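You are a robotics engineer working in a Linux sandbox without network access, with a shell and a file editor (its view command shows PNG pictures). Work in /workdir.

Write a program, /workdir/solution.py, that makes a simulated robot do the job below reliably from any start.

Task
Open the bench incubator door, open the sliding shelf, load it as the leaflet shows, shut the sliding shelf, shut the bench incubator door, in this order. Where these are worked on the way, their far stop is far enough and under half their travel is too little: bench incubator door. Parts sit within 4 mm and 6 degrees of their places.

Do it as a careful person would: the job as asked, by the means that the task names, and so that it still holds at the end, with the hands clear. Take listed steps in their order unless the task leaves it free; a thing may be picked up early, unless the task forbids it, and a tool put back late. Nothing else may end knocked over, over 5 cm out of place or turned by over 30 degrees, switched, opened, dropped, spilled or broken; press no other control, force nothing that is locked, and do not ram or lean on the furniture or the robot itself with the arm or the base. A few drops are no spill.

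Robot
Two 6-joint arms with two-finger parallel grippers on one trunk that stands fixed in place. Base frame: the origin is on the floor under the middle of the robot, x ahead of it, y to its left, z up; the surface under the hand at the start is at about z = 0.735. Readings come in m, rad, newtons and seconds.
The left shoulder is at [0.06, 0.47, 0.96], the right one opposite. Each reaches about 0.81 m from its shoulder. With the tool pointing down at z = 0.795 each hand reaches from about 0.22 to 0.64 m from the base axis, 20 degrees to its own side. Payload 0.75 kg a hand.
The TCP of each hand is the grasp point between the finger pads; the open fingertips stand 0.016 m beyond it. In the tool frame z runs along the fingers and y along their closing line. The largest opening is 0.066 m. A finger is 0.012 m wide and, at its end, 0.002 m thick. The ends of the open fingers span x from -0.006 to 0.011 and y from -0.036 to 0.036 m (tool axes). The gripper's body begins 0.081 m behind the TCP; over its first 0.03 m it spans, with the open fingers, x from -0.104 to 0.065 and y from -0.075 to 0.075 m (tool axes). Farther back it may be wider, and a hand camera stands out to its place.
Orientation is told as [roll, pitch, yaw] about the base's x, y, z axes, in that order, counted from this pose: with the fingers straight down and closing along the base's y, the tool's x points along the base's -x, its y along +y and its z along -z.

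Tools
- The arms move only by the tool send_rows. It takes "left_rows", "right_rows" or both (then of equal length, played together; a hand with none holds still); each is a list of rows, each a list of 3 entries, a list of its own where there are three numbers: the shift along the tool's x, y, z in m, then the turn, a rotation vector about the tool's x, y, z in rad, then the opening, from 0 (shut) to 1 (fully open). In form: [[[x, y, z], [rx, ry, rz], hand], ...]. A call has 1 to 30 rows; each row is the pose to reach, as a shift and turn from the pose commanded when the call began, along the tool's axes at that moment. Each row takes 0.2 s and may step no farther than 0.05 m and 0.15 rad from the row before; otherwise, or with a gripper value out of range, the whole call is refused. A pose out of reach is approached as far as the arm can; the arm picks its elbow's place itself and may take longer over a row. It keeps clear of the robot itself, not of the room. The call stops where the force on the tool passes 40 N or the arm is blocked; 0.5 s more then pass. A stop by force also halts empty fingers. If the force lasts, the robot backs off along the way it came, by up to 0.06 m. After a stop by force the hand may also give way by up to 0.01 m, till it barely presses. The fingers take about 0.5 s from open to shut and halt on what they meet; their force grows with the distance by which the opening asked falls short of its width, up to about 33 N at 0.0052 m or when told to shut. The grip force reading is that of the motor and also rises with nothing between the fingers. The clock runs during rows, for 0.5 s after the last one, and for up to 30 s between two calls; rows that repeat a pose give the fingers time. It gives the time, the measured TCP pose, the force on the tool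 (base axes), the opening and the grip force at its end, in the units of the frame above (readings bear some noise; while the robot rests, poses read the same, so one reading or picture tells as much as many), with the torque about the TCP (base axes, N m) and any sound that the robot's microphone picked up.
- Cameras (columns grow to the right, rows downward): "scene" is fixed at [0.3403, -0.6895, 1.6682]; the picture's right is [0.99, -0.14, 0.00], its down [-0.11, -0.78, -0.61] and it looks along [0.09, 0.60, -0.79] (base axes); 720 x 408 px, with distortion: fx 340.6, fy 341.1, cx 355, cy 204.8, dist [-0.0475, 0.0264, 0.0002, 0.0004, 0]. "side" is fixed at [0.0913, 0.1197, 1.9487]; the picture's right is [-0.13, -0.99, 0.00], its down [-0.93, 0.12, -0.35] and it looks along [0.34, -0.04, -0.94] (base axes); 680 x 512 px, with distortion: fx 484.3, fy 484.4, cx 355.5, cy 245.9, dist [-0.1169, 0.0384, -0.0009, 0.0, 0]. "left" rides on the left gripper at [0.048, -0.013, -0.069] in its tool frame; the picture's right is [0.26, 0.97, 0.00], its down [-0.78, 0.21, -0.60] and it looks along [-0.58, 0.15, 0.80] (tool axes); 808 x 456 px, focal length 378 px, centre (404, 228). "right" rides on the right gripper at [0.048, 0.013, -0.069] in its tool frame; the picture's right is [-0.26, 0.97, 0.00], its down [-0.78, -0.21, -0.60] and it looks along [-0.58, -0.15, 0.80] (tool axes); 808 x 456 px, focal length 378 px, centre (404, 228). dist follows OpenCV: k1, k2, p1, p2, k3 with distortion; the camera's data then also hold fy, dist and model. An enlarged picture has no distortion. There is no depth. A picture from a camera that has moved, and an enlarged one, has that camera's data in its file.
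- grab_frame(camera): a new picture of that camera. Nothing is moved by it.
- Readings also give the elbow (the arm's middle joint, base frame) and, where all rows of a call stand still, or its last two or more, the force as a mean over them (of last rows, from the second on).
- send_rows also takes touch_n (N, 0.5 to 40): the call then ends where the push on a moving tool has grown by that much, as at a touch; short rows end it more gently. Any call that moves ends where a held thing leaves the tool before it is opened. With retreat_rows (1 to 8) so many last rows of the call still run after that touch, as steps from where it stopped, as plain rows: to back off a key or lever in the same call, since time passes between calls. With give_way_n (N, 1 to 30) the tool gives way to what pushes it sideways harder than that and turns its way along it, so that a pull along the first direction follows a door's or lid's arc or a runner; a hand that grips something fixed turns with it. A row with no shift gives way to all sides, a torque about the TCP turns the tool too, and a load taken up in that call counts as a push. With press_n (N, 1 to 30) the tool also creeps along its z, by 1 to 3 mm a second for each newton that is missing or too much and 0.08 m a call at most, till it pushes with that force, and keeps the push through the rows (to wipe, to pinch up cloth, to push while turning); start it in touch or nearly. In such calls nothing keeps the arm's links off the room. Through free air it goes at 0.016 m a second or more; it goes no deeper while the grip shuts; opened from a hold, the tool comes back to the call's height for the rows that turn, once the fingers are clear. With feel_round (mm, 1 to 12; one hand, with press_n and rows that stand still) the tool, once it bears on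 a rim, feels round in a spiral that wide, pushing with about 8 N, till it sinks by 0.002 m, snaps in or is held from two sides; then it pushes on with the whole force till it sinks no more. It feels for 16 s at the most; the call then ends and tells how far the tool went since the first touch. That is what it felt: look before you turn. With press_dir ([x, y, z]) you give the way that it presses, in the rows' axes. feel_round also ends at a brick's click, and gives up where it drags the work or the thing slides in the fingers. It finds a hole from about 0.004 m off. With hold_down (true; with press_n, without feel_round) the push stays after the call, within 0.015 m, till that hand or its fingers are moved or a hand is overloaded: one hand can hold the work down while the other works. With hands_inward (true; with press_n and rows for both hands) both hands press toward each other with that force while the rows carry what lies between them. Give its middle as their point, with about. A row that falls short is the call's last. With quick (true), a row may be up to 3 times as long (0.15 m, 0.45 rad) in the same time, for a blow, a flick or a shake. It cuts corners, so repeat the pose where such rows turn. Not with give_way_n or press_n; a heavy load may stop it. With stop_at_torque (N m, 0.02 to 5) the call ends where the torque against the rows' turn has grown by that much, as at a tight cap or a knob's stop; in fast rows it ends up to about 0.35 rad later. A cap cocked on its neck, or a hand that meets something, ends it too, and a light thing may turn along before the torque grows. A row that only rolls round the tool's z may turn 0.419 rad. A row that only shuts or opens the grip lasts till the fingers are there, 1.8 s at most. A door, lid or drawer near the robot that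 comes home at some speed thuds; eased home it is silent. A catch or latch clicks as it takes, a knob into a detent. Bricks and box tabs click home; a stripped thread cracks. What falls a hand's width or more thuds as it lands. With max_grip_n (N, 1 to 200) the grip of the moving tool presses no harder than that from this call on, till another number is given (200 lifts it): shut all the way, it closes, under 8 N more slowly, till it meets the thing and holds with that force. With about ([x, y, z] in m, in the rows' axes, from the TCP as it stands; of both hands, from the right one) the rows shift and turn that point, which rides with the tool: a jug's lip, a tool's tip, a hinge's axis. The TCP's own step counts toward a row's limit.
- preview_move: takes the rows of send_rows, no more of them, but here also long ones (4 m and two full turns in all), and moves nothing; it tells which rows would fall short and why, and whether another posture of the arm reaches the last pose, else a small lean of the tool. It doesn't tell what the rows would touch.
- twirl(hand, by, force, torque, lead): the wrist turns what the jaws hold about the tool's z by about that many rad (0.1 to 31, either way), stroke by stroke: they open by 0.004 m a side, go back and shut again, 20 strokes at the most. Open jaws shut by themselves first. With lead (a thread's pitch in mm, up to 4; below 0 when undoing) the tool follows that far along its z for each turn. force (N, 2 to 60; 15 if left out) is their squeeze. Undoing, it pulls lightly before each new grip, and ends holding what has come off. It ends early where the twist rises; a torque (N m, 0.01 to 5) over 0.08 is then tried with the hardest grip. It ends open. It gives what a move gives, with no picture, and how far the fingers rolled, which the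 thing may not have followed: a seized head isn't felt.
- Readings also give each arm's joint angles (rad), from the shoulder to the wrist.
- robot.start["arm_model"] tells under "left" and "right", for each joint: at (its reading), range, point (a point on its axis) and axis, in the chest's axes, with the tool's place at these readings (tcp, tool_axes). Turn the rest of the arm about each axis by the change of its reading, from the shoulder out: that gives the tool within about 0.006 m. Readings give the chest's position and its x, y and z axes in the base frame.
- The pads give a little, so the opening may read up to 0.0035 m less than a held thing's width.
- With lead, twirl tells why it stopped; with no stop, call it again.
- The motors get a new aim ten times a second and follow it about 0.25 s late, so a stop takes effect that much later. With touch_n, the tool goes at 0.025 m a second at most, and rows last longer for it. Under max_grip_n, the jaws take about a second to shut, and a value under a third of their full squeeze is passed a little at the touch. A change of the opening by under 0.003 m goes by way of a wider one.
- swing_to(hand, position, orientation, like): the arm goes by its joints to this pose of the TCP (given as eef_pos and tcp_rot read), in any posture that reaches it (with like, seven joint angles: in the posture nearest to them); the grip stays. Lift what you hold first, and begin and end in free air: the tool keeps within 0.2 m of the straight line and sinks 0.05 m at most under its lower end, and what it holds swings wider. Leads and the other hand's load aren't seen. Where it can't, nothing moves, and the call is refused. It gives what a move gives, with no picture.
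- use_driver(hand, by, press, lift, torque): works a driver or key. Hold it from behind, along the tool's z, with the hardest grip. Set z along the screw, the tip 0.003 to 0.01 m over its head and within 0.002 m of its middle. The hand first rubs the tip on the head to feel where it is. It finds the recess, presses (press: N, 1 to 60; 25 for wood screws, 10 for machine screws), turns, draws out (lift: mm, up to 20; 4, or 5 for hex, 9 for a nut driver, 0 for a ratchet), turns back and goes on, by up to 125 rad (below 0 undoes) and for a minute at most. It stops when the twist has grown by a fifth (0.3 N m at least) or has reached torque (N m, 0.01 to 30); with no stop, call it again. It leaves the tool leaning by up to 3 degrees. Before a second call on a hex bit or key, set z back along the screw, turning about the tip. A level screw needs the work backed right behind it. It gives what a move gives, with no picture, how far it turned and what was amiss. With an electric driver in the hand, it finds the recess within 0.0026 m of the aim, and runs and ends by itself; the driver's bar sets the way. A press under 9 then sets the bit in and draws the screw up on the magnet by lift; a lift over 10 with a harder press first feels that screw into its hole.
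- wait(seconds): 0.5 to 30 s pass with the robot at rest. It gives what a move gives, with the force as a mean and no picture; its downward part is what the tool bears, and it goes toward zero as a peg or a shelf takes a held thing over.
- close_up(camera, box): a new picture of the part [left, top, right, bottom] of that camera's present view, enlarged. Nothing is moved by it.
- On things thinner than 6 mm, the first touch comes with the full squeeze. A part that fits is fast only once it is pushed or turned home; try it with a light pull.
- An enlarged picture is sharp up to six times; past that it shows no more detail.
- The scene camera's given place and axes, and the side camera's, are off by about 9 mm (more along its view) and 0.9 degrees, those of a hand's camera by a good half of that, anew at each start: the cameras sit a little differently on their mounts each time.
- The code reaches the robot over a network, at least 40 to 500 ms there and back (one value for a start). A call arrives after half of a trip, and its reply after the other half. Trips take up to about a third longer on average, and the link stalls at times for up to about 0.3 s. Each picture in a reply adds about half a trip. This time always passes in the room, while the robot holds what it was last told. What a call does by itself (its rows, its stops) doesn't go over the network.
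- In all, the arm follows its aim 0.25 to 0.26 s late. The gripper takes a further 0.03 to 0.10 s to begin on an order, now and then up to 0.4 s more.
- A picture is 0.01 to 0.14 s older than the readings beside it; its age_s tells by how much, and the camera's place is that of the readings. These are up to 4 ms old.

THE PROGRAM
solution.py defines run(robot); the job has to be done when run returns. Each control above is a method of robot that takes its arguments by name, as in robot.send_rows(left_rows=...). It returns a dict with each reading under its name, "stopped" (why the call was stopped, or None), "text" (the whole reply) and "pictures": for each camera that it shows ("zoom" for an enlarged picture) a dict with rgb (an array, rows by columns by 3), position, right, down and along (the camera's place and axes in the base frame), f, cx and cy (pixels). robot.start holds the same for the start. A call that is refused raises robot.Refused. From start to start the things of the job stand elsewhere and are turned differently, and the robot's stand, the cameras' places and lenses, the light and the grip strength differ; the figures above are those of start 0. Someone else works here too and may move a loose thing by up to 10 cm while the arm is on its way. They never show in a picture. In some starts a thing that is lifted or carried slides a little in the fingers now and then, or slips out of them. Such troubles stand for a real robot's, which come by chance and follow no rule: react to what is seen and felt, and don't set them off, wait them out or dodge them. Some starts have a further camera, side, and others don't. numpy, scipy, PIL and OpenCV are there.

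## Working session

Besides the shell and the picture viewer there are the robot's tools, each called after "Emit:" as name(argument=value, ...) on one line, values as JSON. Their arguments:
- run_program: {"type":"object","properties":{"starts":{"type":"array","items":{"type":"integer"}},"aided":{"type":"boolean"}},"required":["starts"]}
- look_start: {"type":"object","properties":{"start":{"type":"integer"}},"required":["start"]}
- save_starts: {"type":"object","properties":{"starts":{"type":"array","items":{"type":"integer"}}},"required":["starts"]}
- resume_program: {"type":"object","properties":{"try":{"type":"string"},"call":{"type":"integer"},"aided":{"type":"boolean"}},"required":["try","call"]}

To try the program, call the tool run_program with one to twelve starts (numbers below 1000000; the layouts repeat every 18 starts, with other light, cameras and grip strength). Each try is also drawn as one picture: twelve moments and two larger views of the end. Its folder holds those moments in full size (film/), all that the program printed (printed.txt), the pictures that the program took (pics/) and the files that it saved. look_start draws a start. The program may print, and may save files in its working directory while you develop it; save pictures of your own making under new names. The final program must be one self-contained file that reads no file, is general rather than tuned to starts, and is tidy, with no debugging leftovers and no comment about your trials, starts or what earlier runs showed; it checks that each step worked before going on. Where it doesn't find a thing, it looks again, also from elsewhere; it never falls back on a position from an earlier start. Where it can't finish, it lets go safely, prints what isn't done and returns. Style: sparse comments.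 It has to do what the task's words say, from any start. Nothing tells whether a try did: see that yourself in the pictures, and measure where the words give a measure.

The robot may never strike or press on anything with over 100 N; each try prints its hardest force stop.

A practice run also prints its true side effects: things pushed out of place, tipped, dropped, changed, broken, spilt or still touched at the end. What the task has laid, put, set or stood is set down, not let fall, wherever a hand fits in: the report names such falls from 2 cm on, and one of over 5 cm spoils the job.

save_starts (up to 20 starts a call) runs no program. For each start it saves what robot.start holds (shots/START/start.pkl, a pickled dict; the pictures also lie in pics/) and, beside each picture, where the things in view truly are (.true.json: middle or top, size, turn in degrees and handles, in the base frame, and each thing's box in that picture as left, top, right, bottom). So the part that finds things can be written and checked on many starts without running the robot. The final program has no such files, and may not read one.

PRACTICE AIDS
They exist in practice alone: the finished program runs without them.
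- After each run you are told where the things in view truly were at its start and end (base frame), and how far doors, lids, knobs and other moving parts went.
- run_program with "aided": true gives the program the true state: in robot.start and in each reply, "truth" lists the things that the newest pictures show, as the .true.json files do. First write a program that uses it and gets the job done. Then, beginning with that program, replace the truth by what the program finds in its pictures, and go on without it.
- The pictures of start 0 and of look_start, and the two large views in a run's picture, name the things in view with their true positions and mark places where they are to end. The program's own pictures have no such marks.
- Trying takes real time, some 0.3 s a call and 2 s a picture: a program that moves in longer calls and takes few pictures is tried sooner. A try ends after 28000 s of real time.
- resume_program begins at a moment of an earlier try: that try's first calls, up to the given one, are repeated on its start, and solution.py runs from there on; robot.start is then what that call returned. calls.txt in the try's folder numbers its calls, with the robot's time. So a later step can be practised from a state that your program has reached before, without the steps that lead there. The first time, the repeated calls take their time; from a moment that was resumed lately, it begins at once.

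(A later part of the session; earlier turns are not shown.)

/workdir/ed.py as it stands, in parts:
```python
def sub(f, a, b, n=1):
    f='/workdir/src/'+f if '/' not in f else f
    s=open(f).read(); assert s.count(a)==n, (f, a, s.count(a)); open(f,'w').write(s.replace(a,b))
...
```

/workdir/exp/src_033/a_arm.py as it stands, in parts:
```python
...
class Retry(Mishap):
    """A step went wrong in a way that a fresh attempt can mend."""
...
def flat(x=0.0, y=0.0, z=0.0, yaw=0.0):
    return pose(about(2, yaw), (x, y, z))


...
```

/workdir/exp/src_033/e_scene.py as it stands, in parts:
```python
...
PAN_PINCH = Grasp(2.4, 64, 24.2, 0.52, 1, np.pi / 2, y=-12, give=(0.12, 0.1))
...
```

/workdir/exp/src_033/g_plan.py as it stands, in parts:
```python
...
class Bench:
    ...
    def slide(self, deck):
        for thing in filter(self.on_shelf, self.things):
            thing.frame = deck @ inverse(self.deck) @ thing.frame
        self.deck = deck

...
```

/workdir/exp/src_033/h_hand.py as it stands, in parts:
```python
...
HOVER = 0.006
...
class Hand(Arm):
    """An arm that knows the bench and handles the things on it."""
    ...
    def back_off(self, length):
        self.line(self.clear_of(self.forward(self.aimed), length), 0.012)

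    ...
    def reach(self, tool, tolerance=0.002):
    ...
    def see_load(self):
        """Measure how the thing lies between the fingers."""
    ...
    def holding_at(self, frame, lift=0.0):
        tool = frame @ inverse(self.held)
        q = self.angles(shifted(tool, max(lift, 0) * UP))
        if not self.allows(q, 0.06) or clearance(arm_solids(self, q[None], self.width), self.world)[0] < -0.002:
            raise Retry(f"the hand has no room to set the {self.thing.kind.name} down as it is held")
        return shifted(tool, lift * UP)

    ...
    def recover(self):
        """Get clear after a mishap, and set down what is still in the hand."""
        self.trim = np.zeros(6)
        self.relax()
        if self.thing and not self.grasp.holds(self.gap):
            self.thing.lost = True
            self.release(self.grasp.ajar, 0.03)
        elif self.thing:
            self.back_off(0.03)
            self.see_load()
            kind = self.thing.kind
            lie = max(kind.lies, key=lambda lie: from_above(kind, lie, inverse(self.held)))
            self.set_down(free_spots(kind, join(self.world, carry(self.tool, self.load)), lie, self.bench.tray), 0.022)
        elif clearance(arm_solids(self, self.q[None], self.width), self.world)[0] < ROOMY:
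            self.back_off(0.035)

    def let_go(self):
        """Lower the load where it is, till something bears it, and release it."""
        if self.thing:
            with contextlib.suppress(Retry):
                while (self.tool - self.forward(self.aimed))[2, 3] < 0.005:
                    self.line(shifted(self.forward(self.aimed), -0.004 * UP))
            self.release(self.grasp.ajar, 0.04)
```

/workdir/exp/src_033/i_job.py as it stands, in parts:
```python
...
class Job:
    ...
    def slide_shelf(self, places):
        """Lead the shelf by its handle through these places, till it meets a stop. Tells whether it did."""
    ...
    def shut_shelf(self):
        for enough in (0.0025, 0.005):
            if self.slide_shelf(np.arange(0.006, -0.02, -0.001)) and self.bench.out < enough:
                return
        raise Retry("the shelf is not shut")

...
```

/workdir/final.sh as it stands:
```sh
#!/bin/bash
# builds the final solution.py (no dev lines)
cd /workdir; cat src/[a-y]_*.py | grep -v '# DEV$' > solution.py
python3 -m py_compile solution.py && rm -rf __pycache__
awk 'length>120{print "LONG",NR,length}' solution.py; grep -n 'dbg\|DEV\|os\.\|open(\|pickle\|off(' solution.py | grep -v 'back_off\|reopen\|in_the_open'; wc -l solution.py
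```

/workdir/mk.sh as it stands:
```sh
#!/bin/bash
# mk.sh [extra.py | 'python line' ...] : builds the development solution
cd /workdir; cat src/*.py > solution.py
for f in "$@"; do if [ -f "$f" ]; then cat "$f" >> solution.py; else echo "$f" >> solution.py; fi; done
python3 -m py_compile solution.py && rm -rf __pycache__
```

```bash
cd /workdir && cat src/e_scene.py
```

```text
# ---------------------------------------------------------------- what is on the bench

TABLE, TABLE_EDGE = 0.735, 0.2
TRAY_HEIGHT, DECK_HEIGHT = 0.024, 0.088
LIGHT, PINK, ORANGE, YELLOW = np.array([(0.6, 0.6, 0.6), (1.4, -1, -0.4), (1, 0, -1), (0.5, 0.5, -1)])
BLUE = -ORANGE


class Nest:
    """Four corner guides on the shelf, in mm."""

    def __init__(self, x, y, length, width, arm, height, tint):
        self.frame, self.height = flat(x / 1000, y / 1000), height / 1000
        shape = np.array([(0, 0), (0, -arm), (2.3, -arm), (2.3, 2.3), (-arm, 2.3), (-arm, 0)]) + [length / 2, width / 2]
        corners = [(shape * [i, j] + [x, y], i * j) for i in (1, -1) for j in (1, -1)]
        self.edges = tinted(tint, *[prism(corner[::way], 0, height) for corner, way in corners])
        self.solid = join(*[block(*corner[[k, 3]].T, (0, height)) for corner, _ in corners for k in (1, 5)])


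NESTS = {"pan": Nest(64.2, -52.6, 53, 133, 16, 7.5, -LIGHT), "logger": Nest(74.5, 89, 33, 53, 10, 7, -LIGHT),
         "carrier": Nest(-17.7, 89, 131, 89, 16, 6, -LIGHT), "orange": Nest(-20, -12.7, 75.3, 53.3, 10, 60.5, ORANGE),
         "blue": Nest(-20, -99, 75.3, 53.3, 10, 60.5, BLUE)}
WELLS = np.array([(1, 1, 1), (1, -1, 1), (-1, -1, 1), (-1, 1, 1)]) * [0.0414, 0.0218, 0.006]
WELL_DEPTH = 0.0032

SHELF = join(block((-90, 92), (-138, 138), (-4, 0)), *[nest.solid for nest in NESTS.values()])
SHELF_HANDLE = block((-115, -91), (27, 35), (0, 37))
SHELF_EDGES = np.concatenate([nest.edges for nest in NESTS.values()])

FRONT = pose(np.array([[0, 0, -1], [-1, 0, 0], [0, 1, 0]]))
CABINET = join(block((0, 245), (-164, 164), (204, 239)), block((0, 245), (-164, 164), (0, 79)),
               block((0, 245), (146, 164), (0, 239)), block((0, 245), (-164, -146), (0, 239)),
               block((225, 245), (-164, 164), (0, 239)), block((-10, 4), (-177, -163), (65, 207)))
CABINET_EDGES = moved(FRONT, tinted(-LIGHT, outline(rectangle(52, 16.2, 65.1, 224.1), 0.4),
                                    outline(rectangle(52, 16.2, 123.4, 224.1), 0.4),
                                    outline(rectangle(322, 21.5, 0, 222), 0.4, 6)))
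DOOR = block((-14, 1), (8.5, 335), (65, 206))
DOOR_HANDLE = block((-53, -14), (303, 317), (100, 192))
DOOR_EDGES = tinted(LIGHT, outline(rectangle(14.6, 326.2, -6.8, 171.6), 206.6, 4))

# The robot's platform and the table; then, in the incubator's frame, the wall and the leaflet's stand.
GROUND = join(block((-200, 182), (-900, 900), (0, 838)),
              block((1000 * TABLE_EDGE, 1000), (-900, 900), (0, 1000 * TABLE)))
ROOM = join(block((-600, 500), (640, 900), (0, 900)), block((10, 300), (195, 640), (0, 85)),
            block((70, 300), (195, 640), (0, 285)))


class Grasp:
    """A hold with the pads, bite above their tips, at (x, y, z) of a thing (mm).

    A held thing can slide, swing about the closing line and, by give, turn about the other two axes.
    A thing with flat sides squares up to rolled fingers as they close.
    """

    def __init__(self, width, x, z, pitch, flip=0, yaw=0.0, roll=0.0, y=0.0, bite=5, slack=14, cost=0.0,
                 give=(0.01, 0.01), squares=False):
        self.pads = flat(PAD, 0, TIP - bite / 1000) @ pose(DOWN @ about(2, flip * np.pi) @ about(1, -pitch))
        self.tool, self.closed = (pose(about(2, yaw) @ about(0, [roll, 0 if squares else roll]),
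                                       np.array([x, y, z]) / 1000) @ inverse(self.pads))
        self.play = np.array([0.006, 0.001, 0.006, give[0], 0.17, give[1]])
        self.width, self.ajar, self.wide = np.array([width, width + 4, width + slack]) / 1000
        self.cost = cost + 2 * pitch ** 2 + 2 * roll ** 2 + abs(x) / 20
        self.args = (width, x, round(z), float(pitch), flip, round(yaw, 1), roll)  # DEV

    def holds(self, gap):
        return max(self.width - 0.005, self.width / 2) < gap < self.width + 0.003

    def fit(self, kind, shot, held, blockers):
        """The fit of a thing that was held so. The more it would have given way, the better the fit must be."""
        pads = shot.tool @ self.pads

        def attempt(share, *change):
            guess = pads @ twist(self.play * [0, 0, *change, 0]) @ inverse(self.pads) @ held
            return kind.fit(guess, [shot], self.play * share, blockers, pads)

        fit, slid = attempt(0.25, 0, 0, 0), attempt(1, 0, 0, 0)
        if slid.support > fit.support + 0.06:
            fit = slid
        if fit.support > GOOD_FIT:
            return fit
        far = best_fit([attempt(1, 0, x, y) for x in (-3, 0, 3) for y in (-3, -1.5, 0, 1.5, 3)]
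                       + [attempt(1, z, 0, 0) for z in (-1, -2, -3)])
        return far if far.support > GOOD_FIT + 0.1 and far.count > 0.7 * fit.count else fit


class Kind:
    """A sort of thing. Its mark is the patch by which it is spotted: tint, outline and place (mm).

    Its lies are its frames on a level floor: upright, then as it may have fallen (quarter turns about z and y).
    """

    def __init__(self, name, tint, mark, mark_at, edges, solid, turns, grasps, raised=0.0, falls=(), sideways=None):
        self.name, self.tint, self.mark, self.mark_at = name, tint, mark, np.array(mark_at) / 1000
        self.edges, self.solid, self.grasps = np.concatenate(edges), join(*solid), grasps
        self.sideways = np.concatenate(sideways or edges)
        self.turns = flat(yaw=np.arange(turns) * 2 * np.pi / turns)
        self.round, self.raised, self.lies = turns > 2, raised, [flat()]
        for spin, tip in falls:
            rotation = about(1, tip * np.pi / 2) @ about(2, spin * np.pi / 2)
            corners = self.solid.reshape(-1, 3) @ rotation.T
            self.lies.append(pose(rotation, -np.r_[corners.mean(0)[:2], corners[:, 2].min()]))

    def edges_at(self, frame):
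        return self.edges if abs(frame[2, 2]) > 0.5 else self.sideways

    def lying(self, lie):
        """The sort of thing that this one looks like when it lies so."""
        other = copy.copy(self)
        other.edges = moved(lie, self.edges_at(lie))
        if abs(lie[2, 2]) < 0.5:
            size = np.ptp(carry(lie, self.solid), axis=(0, 1))
            other.mark, other.mark_at, other.round = rectangle(*1000 * size[:2]), 0.8 * size * UP, False
        return other

    def fit(self, guess, shots, spread, blockers, basis=None):
        """The best fit near a guess, whichever way round the thing's print lies."""
        turns = self.turns[:1] if self.round else self.turns
        blockers = blockers if self.round else join(blockers, carry(guess, self.solid[1:]))
        return best_fit(Fit(moved(half, self.edges_at(guess)), guess, shots, spread, blockers, basis) for half in turns)

    def fit_leaning(self, guess, shots, blockers):
        """The best fit near a guess, for a thing that may lean on something."""
        spread = [0.006, 0.006, 0.006, 0.12, 0.12, 0 if self.round else 0.1]
        fit = self.fit(guess, shots, spread, blockers)
        if fit.support > GOOD_FIT + 0.1:
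            return fit
        leaning = best_fit(self.fit(guess @ twist(np.r_[0, 0, 0.006, tilt, 0]), shots, spread, blockers)
                           for tilt in circle(0.22, count=8))
        return leaning if leaning.support > fit.support + 0.1 else fit


def flask(name, tint):
    cap = moved(pose(about(1, -np.pi / 2), (0, 0, 0.0147)), prism(circle(10.4, count=24), 43, 58.5, step=1.5))
    liquid = prism(rectangle(67.3, 44.1), 1.6, 6.4)
    grasps = [Grasp(50, x, z, pitch, flip, cost=z / 6 - 2)
              for x in (-10, 0, 8) for z in (14, 20) for pitch in LEANS for flip in (0, 1)]
    grasps += [Grasp(21, -51, 14.7, pitch, flip, roll=roll, bite=4.5, slack=8, cost=15 + 60 * flip, give=(0.12, 0.02))
               for pitch in (0, -0.2, -0.35, -0.45, -0.55, -0.7) for roll in (0.55, 0, -0.3, -0.45, -0.55, -0.65)
               for flip in (0, 1)]
    return Kind(name + " flask", tint, rectangle(25.9, 39.8), (15, 0, 26.3),
                [tinted(tint, outline(rectangle(25.9, 39.8, 15), 26.3, 1.5), cap),
                 tinted(PINK, liquid[liquid[:, 0, 0] < -0.01])],
                [block((-36, 36), (-25, 25), (0, 26)), block((-59, -36), (-10.5, 10.5), (4, 25.5))],
                1, grasps, raised=TRAY_HEIGHT)


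def wick():
    """The outline of the pan's white wick. Seen at a slant, its near side is bounded by the rim."""
    own, rim = outline(rectangle(120.5, 41), 19.4), outline(rectangle(125, 45), 23.5)
    own[:, 3], own[:, 4, 0] = unit(2 * own[:, 3] - UP), True
    rim[:, 2] = rim[:, 3] = unit(2 * rim[:, 3] - UP)
    own[:, 4, 2] = rim[:, 4, 2] = True
    return tinted(LIGHT, own, rim)


LEANS = (-0.75, -0.5, -0.25, 0, 0.25, 0.5, 0.75)
STEEP = np.outer((1, -1), (0.65, 0.79, 0.92, 1.57, 2.22, 2.36, 2.49)).ravel()
FLASKS = {"orange": flask("orange", ORANGE), "blue": flask("blue", BLUE)}
LOGGER = Kind("logger", YELLOW + LIGHT / 3, rectangle(49, 29), (0, 0, 17),
              [tinted(YELLOW + LIGHT / 3, prism(rectangle(50, 30), 0, 20, 3.5, 1.5)),
               tinted(-YELLOW, outline(rectangle(38.2, 16.3, 0, 4.5), 20, 1.5))],
              [block((-25, 25), (-15, 15), (0, 20))], 2,
              [Grasp(width, 0, z, pitch, yaw=yaw, cost=z / 6 - 2 + 15 * (pitch > 0.6))
               for width, yaw in ((30, 0), (50, np.pi / 2)) for z in (12, 15) for pitch in LEANS + (-0.62, 0.62)]
              + [Grasp(width, 0, 10 + 2 * np.cos(pitch), pitch, yaw=yaw, cost=60)
                 for width, yaw in ((30, 0), (50, np.pi / 2)) for pitch in STEEP],
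              falls=((1, 1), (3, 1), (0, 1), (2, 1), (0, 2)))
PAN = Kind("pan", LIGHT / 2, rectangle(123, 43), (0, 0, 20), [wick()], [block((-65, 65), (-25, 25), (0, 24))], 2,
           [Grasp(50, x, 12, pitch) for x in (-30, 0, 30) for pitch in LEANS]
           + [Grasp(50, 0, 17, 0, roll=roll, cost=60, give=(0.1, 0.01), squares=True) for roll in (-0.2, 0.2)]
           + [Grasp(2.4, 64, 24.2, pitch, flip, np.pi / 2, cost=150, give=(0.12, 0.1))
              for pitch in (-0.52, 0.52) for flip in (0, 1)])
PAN_PINCH = Grasp(2.4, 64, 24.2, 0.52, 1, np.pi / 2, y=-12, give=(0.12, 0.1))
PAN_WAY = np.array([flat(-0.012, 0.089), flat(0.029, 0.1, 0, 0.3), flat(0.07, 0.06, 0, 0.38)]) @ flat(yaw=np.pi / 2)
CARRIER = Kind("carrier", -LIGHT / 2, rectangle(128, 86), (0, 0, 4),
               [tinted(-LIGHT, outline(rectangle(128, 86), 4))],
               [block((-64, 64), (-43, 43), (0, 4)), block((-3, 3), (-19, 19), (0, 34))], 2,
               [Grasp(6, 0, 20, pitch, yaw=np.pi / 2) for pitch in LEANS]
               + [Grasp(38, 0, 20, pitch, cost=25) for pitch in LEANS])
AGAR = outline(circle(16.9, count=60), 4.5)
DISH = Kind("dish", PINK + LIGHT / 3, circle(18.3), (0, 0, 7),
            [tinted(PINK, AGAR, moved(pose(DOWN, 0.0065 * UP), AGAR)), tinted(LIGHT, prism(circle(19.25), 4.5, 12))],
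            [block((-19.3, 19.3), (-8, 8), (0, 12), flat(yaw=k * np.pi / 4)) for k in range(4)], 24,
            [Grasp(38.5, 0, 10 + 3 * abs(pitch), pitch) for pitch in (-0.45, -0.3, -0.15, 0, 0.15, 0.3, 0.45)]
            + [Grasp(38.5, 0, 6 + 6 * np.cos(pitch), pitch, cost=60) for pitch in STEEP], falls=((0, 1), (0, 2)),
            sideways=[tinted(2 * PINK, prism(circle(16.7, count=60), 1, 4.5)), prism(circle(19.25), 4.5, 12)])
STOCK = {PAN: 1, CARRIER: 1, LOGGER: 1, DISH: 4, FLASKS["orange"]: 3, FLASKS["blue"]: 3}
```

```bash
cd /workdir && python3 - <<'E'
from ed import *
sub('i_job.py', '''        for enough in (0.0025, 0.005):
            if self.slide_shelf(np.arange(0.006, -0.02, -0.001)) and self.bench.out < enough:
''', '''        """A stop is only felt after a run-up. One that comes a little early is tried again."""
        for enough in (0.0025, 0.006):
            if self.bench.out < 0.015:
                self.slide_shelf([0.02])
            if self.slide_shelf(np.arange(0.007, -0.02, -0.001)) and self.bench.out < enough:
''')
sub('h_hand.py', '''        elif self.thing:
            self.back_off(0.03)
''', '''        elif self.thing and self.grasp is PAN_PINCH:
            self.thing.lost = True
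            self.let_go()
        elif self.thing:
            self.back_off(0.03)
''')
E
cat > exp/x1.py <<'E'


LAST_STEP = 6
def experiment(job, steps):
    state = dict(n=0)
    plain = Hand.insert
    def insert(self, middle, depth):
        state['n'] += 1
        if state['n'] == 1:
            self.reach(self.holding_at(flat(-0.004, 0.002) @ middle, depth + HOVER), 0.003)
            self.see_load()
            raise Retry('forced')
        return plain(self, middle, depth)
    Hand.insert = insert
    return steps
E
./mk.sh exp/x1.py
```

```text
(no output)
```

Emit:
resume_program(try="033_start217", call=161, aided=true)

```text
start 217: the program ran to its end; ended at 569 s after 82 calls; force stops 0; side effects: bi door is still touched; picture: runs/034_start217/film.png
truly, at the start (base frame, m): bench incubator door middle [0.498, 0.061, 0.871], turned to 0.0 degrees (shut 0.0, open 150.0); sliding shelf middle [0.628, 0.047, 0.824], slid to 0.0 (shut 0.0, open 0.235); deck of the sliding shelf top [0.632, 0.05, 0.823], turned -90.0 degrees; orange-capped flask middle [0.324, 0.454, 0.772], turned -87.0 degrees; blue-capped flask middle [0.302, 0.383, 0.772], turned -91.0 degrees; orange-capped flask middle [0.34, 0.283, 0.772], turned 172.0 degrees; blue-capped flask middle [0.452, 0.455, 0.772], turned -92.0 degrees; blue-capped flask middle [0.437, 0.375, 0.772], turned -95.0 degrees; orange-capped flask middle [0.446, 0.291, 0.772], turned -83.0 degrees; dish carrier middle [0.278, -0.304, 0.752], turned -25.0 degrees; small culture dish middle [0.486, -0.347, 0.741], turned -1.0 degrees; small culture dish middle [0.36, -0.529, 0.741], turned 38.0 degrees; small culture dish middle [0.3, -0.443, 0.741], turned 26.0 degrees;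 small culture dish middle [0.423, -0.22, 0.741], turned 45.0 degrees; wick pan middle [0.346, -0.022, 0.747], turned -5.0 degrees; temperature logger middle [0.552, -0.279, 0.745], turned -143.0 degrees
truly, at the end (base frame, m): bench incubator door middle [0.326, -0.095, 0.871], turned to 79.7 degrees (shut 0.0, open 150.0); sliding shelf middle [0.431, 0.047, 0.824], slid to 0.1965 (shut 0.0, open 0.235); deck of the sliding shelf top [0.435, 0.05, 0.823], turned -90.0 degrees; orange-capped flask middle [0.324, 0.454, 0.772], turned -87.0 degrees; blue-capped flask middle [0.302, 0.383, 0.772], turned -91.0 degrees; orange-capped flask middle [0.34, 0.283, 0.772], turned 172.0 degrees; blue-capped flask middle [0.452, 0.455, 0.772], turned -92.0 degrees; blue-capped flask middle [0.437, 0.375, 0.772], turned -95.0 degrees; orange-capped flask middle [0.446, 0.291, 0.772], turned -83.0 degrees; dish carrier middle [0.278, -0.304, 0.752], turned -25.0 degrees; small culture dish middle [0.486, -0.347, 0.741], turned -1.0 degrees; small culture dish middle [0.36, -0.529, 0.741], turned 38.0 degrees; small culture dish middle [0.3, -0.443, 0.741], turned 26.0 degrees; small culture dish middle [0.423, -0.22, 0.741], turned 45.0 degrees; wick pan middle [0.495, -0.002, 0.835], turned -90.0 degrees; temperature logger middle [0.552, -0.279, 0.745], turned -143.0 degrees
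truly, parts that move: bench incubator door turns from 0 (shut) to 150 (open) degrees: 0 at the start, 0 to 79.7 on the way, 79.7 at the end; sliding shelf slides from 0 (shut) to 235 (open) mm: 0 at the start, 0 to 197 on the way, 196.5 at the end
```

```bash
cd /workdir && ./lg 034_start217 | grep -v ' reach\| aim' | cut -c1-200 | sed -n '/forced/,$p'; ./mk.sh 'LAST_STEP = 20'
```

```text
[210] !!!! RETRY forced
[226] shelf 3 0.39 1551 [-0.1 0.3 -1.6] [-1.6 -3.4 -1.6] [79.7, 0.1966]
[235] SEEK pan [495.2 -6.7] 4 [(([496.6, -8.6, 821.4]), 0.73, 406, '[-0.2, -3.9, -1.6] 0.0deg tilt0')]
[242] shelf 2 0.36 730 [0.3 -0. -1.6] [-1.4 -3.4 -1.6] [79.7, 0.1965]
[242] check 0.64 214 [0. -0.3 -0.2 -22.4 -4.6 -0.2]
[242] CHECK [-0.0, -3.8, -0.2] 0.0deg tilt0 seat [0.2, -3.7, -0.0] 0.3deg tilt0 err [-0.1 0.2 -0.2] 0.6217 False
[243] ==== STEP 6 END t 568.9 cpu 14
[243] cpu 13.5375 MB 128
```

Emit:
resume_program(try="033_start226", call=991, aided=true)

```text
start 226: the program ran to its end; ended at 2158 s after 24 calls; force stops 0; side effects: bi door is still touched; picture: runs/035_start226/film.png
truly, at the start (base frame, m): bench incubator door middle [0.498, 0.061, 0.871], turned to 0.0 degrees (shut 0.0, open 150.0); sliding shelf middle [0.628, 0.047, 0.824], slid to 0.0 (shut 0.0, open 0.235); orange-capped flask middle [0.324, 0.454, 0.772], turned -87.0 degrees; blue-capped flask middle [0.332, 0.371, 0.772], turned -75.0 degrees; orange-capped flask middle [0.324, 0.285, 0.772], turned -88.0 degrees; blue-capped flask middle [0.449, 0.442, 0.772], turned -91.0 degrees; blue-capped flask middle [0.455, 0.353, 0.772], turned -89.0 degrees; orange-capped flask middle [0.451, 0.285, 0.772], turned -90.0 degrees; dish carrier middle [0.337, 0.088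, 0.752], turned -172.0 degrees; small culture dish middle [0.293, -0.036, 0.741], turned -20.0 degrees; small culture dish middle [0.605, -0.411, 0.741], turned 14.0 degrees; small culture dish middle [0.393, -0.037, 0.741], turned -65.0 degrees; small culture dish middle [0.378, -0.304, 0.741], turned -33.0 degrees; wick pan middle [0.387, -0.205, 0.747], turned 19.0 degrees; temperature logger middle [0.523, -0.172, 0.745], turned 84.0 degrees; leaflet middle [0.64, 0.458, 0.868], turned -86.0 degrees
truly, at the end (base frame, m): bench incubator door middle [0.326, -0.095, 0.871], turned to 79.4 degrees (shut 0.0, open 150.0); sliding shelf middle [0.628, 0.047, 0.824], slid to -0.0 (shut 0.0, open 0.235); orange-capped flask middle [0.596, 0.039, 0.888], turned -90.0 degrees; blue-capped flask middle [0.596, -0.049, 0.862], turned -90.0 degrees; orange-capped flask middle [0.596, 0.039, 0.836], turned -90.0 degrees; blue-capped flask middle [0.596, -0.047, 0.836], turned -90.0 degrees; blue-capped flask middle [0.596, -0.047, 0.888], turned -90.0 degrees; orange-capped flask middle [0.597, 0.039, 0.862], turned -90.0 degrees; dish carrier middle [0.609, 0.14, 0.84], turned 90.0 degrees; small culture dish middle [0.65, 0.161, 0.835], turned 93.0 degrees; small culture dish middle [0.567, 0.162, 0.835], turned 104.0 degrees; small culture dish middle [0.649, 0.118, 0.835], turned -97.0 degrees; small culture dish middle [0.568, 0.119, 0.835], turned -35.0 degrees; temperature logger middle [0.702, 0.139, 0.833], turned -90.0 degrees; leaflet middle [0.64, 0.458, 0.868], turned -86.0 degrees
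truly, parts that move: bench incubator door turns from 0 (shut) to 150 (open) degrees: 0 at the start, 0 to 79.7 on the way, 79.4 at the end; sliding shelf slides from 0 (shut) to 235 (open) mm: 0 at the start, 0 to 196.7 on the way, -0 at the end; light switch rocker turns from -7 (shut) to 7 (open) degrees: 7 at the start, 7 to 7 on the way, 7 at the end
```

```bash
cd /workdir && ./lg 035_start226 | cut -c1-200
```

```text
[991] resumed /workdir/runs/033_start226/state_991_2120.8.pkl 2120.8
[991] CHECK seat err [1.4 0.5 0.] 0.0 False
[991] CHECK seat err [0.5 0.4 0.] 0.0 False
[991] CHECK seat err [-1.4 0.2 0.] 0.0 False
[991] CHECK seat err [-0.7 -0.5 0.] 0.0 False
[991] CHECK seat err [-1.3 -0.1 0.] 0.0 False
[991] CHECK seat err [1. 0.5 0.] 0.0 False
[991] CHECK seat err [0.1 -0. 0.] 0.0 False
[991] CHECK seat err [-0.3 0.6 0.] 0.0 False
[991] CHECK seat err [-0. 0.2 0.] 0.0 False
[991] CHECK seat err [-0.9 0.4 0.] 0.0 False
[991] CHECK seat err [-0.3 0.8 0.] 0.0 False
[991] CHECK seat err [-0.6 -0.7 0.] 0.0 False
[991] CHECK seat err [-0.5 0.8 -0.] 0.0 False
[995] ==== STEP 19 shutting the shelf t 2124.0 cpu 2
[999] reach [0.2 -0.9 0.]
[1002] shelf 0.007 0.0089 [-12.9 12.8 5.1]
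[1003] shelf 0.006 0.0065 [-12.4 13. 5.4]
[1004] shelf 0.005 0.0062 [-12.6 12.8 4.8]
[1005] shelf 0.004 0.0051 [-12.6 13.2 4.6]
[1006] shelf 0.003 0.0043 [-12.7 13.3 4.3]
[1007] shelf 0.002 0.0024 [-14.1 15.2 5.6]
[1008] shelf 0.001 0.0022 [-13.1 15. 5.5]
[1009] shelf 0.0 0.0021 [-17.9 18.6 7.4]
[1010] shelf -0.001 0.0021 [-18.7 17.2 8.4]
[1011] shelf -0.002 0.002 [-22.3 22.2 8.9]
[1015] ==== STEP 20 END t 2157.8 cpu 2
[1015] cpu 2.1556 MB 101
```

```bash
cd /workdir && cat > exp/x2.py <<'E'


LAST_STEP = 20
def experiment(job, steps):
    job.bench.slide(job.bench.deck @ flat(-0.002))
    return steps
E
./mk.sh exp/x2.py
```

```text
(no output)
```

Emit:
resume_program(try="033_start226", call=991, aided=true)

```text
start 226: the program ran to its end; ended at 2186 s after 43 calls; force stops 0; side effects: bi door is still touched; picture: runs/036_start226/film.png
truly, at the start (base frame, m): bench incubator door middle [0.498, 0.061, 0.871], turned to 0.0 degrees (shut 0.0, open 150.0); sliding shelf middle [0.628, 0.047, 0.824], slid to 0.0 (shut 0.0, open 0.235); orange-capped flask middle [0.324, 0.454, 0.772], turned -87.0 degrees; blue-capped flask middle [0.332, 0.371, 0.772], turned -75.0 degrees; orange-capped flask middle [0.324, 0.285, 0.772], turned -88.0 degrees; blue-capped flask middle [0.449, 0.442, 0.772], turned -91.0 degrees; blue-capped flask middle [0.455, 0.353, 0.772], turned -89.0 degrees; orange-capped flask middle [0.451, 0.285, 0.772], turned -90.0 degrees; dish carrier middle [0.337, 0.088, 0.752], turned -172.0 degrees; small culture dish middle [0.293, -0.036, 0.741], turned -20.0 degrees; small culture dish middle [0.605, -0.411, 0.741], turned 14.0 degrees; small culture dish middle [0.393, -0.037, 0.741], turned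 -65.0 degrees; small culture dish middle [0.378, -0.304, 0.741], turned -33.0 degrees; wick pan middle [0.387, -0.205, 0.747], turned 19.0 degrees; temperature logger middle [0.523, -0.172, 0.745], turned 84.0 degrees; leaflet middle [0.64, 0.458, 0.868], turned -86.0 degrees
truly, at the end (base frame, m): bench incubator door middle [0.326, -0.094, 0.871], turned to 79.4 degrees (shut 0.0, open 150.0); sliding shelf middle [0.628, 0.047, 0.824], slid to -0.0 (shut 0.0, open 0.235); orange-capped flask middle [0.596, 0.039, 0.888], turned -90.0 degrees; blue-capped flask middle [0.596, -0.049, 0.862], turned -90.0 degrees; orange-capped flask middle [0.596, 0.039, 0.836], turned -90.0 degrees; blue-capped flask middle [0.596, -0.047, 0.836], turned -90.0 degrees; blue-capped flask middle [0.596, -0.047, 0.888], turned -90.0 degrees; orange-capped flask middle [0.597, 0.039, 0.862], turned -90.0 degrees; dish carrier middle [0.609, 0.14, 0.84], turned 90.0 degrees; small culture dish middle [0.65, 0.161, 0.835], turned 93.0 degrees; small culture dish middle [0.567, 0.162, 0.835], turned 104.0 degrees; small culture dish middle [0.649, 0.118, 0.835], turned -97.0 degrees; small culture dish middle [0.568, 0.119, 0.835], turned -35.0 degrees; temperature logger middle [0.702, 0.139, 0.833], turned -90.0 degrees; leaflet middle [0.64, 0.458, 0.868], turned -86.0 degrees
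truly, parts that move: bench incubator door turns from 0 (shut) to 150 (open) degrees: 0 at the start, 0 to 79.4 on the way, 79.4 at the end; sliding shelf slides from 0 (shut) to 235 (open) mm: 0 at the start, 0 to 192.7 on the way, -0 at the end
```

```bash
cd /workdir && ./lg 036_start226 | grep -v CHECK | cut -c1-200; ./final.sh
```

```text
[991] resumed /workdir/runs/033_start226/state_991_2120.8.pkl 2120.8
[995] ==== STEP 19 shutting the shelf t 2124.0 cpu 1
[999] reach [0.9 -1.6 -0.3]
[1002] shelf 0.007 0.0088 [-12.3 13.6 4.4]
[1003] shelf 0.006 0.0076 [-13.1 14.5 4.8]
[1004] shelf 0.005 0.0068 [-12.9 13. 5.]
[1005] shelf 0.004 0.0054 [-12.7 14.3 5.3]
[1006] shelf 0.003 0.0046 [-13.3 12.8 4.6]
[1007] shelf 0.002 0.0043 [-16.9 19.2 7.2]
[1008] shelf 0.001 0.0043 [-19.8 20. 7.7]
[1013] reach [1.1 -2. -0.1]
[1014] reach [0.1 -1. 0.6]
[1016] shelf 0.02 0.0193 [13.3 -16.3 -2.5]
[1021] reach [0.9 -0.5 0.3]
[1023] shelf 0.007 0.0086 [-11.9 14. 4.6]
[1024] shelf 0.006 0.0075 [-11.9 12.9 5.]
[1025] shelf 0.005 0.0067 [-12.9 12.8 6.2]
[1026] shelf 0.004 0.0053 [-13. 14.7 4.9]
[1027] shelf 0.003 0.004 [-10.1 10.9 5.4]
[1028] shelf 0.002 0.0039 [-13.1 14.7 6.5]
[1029] shelf 0.001 0.0038 [-14.5 12.7 7.3]
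[1030] shelf 0.0 0.0038 [-19.8 19.1 7.9]
[1034] ==== STEP 20 END t 2185.8 cpu 1
[1034] cpu 1.1281 MB 102
2056 solution.py
```

```bash
cd /workdir && rm -rf exp/src_037 && cp -r src exp/src_037 && cp solution.py exp/final_037.py; df -h . | tail -1; free -m | head -2
```

```text
/dev/vda        252G   11G   71G  13% /
               total        used        free      shared  buff/cache   available
Mem:            3984         386        3563          13         309        3597
```

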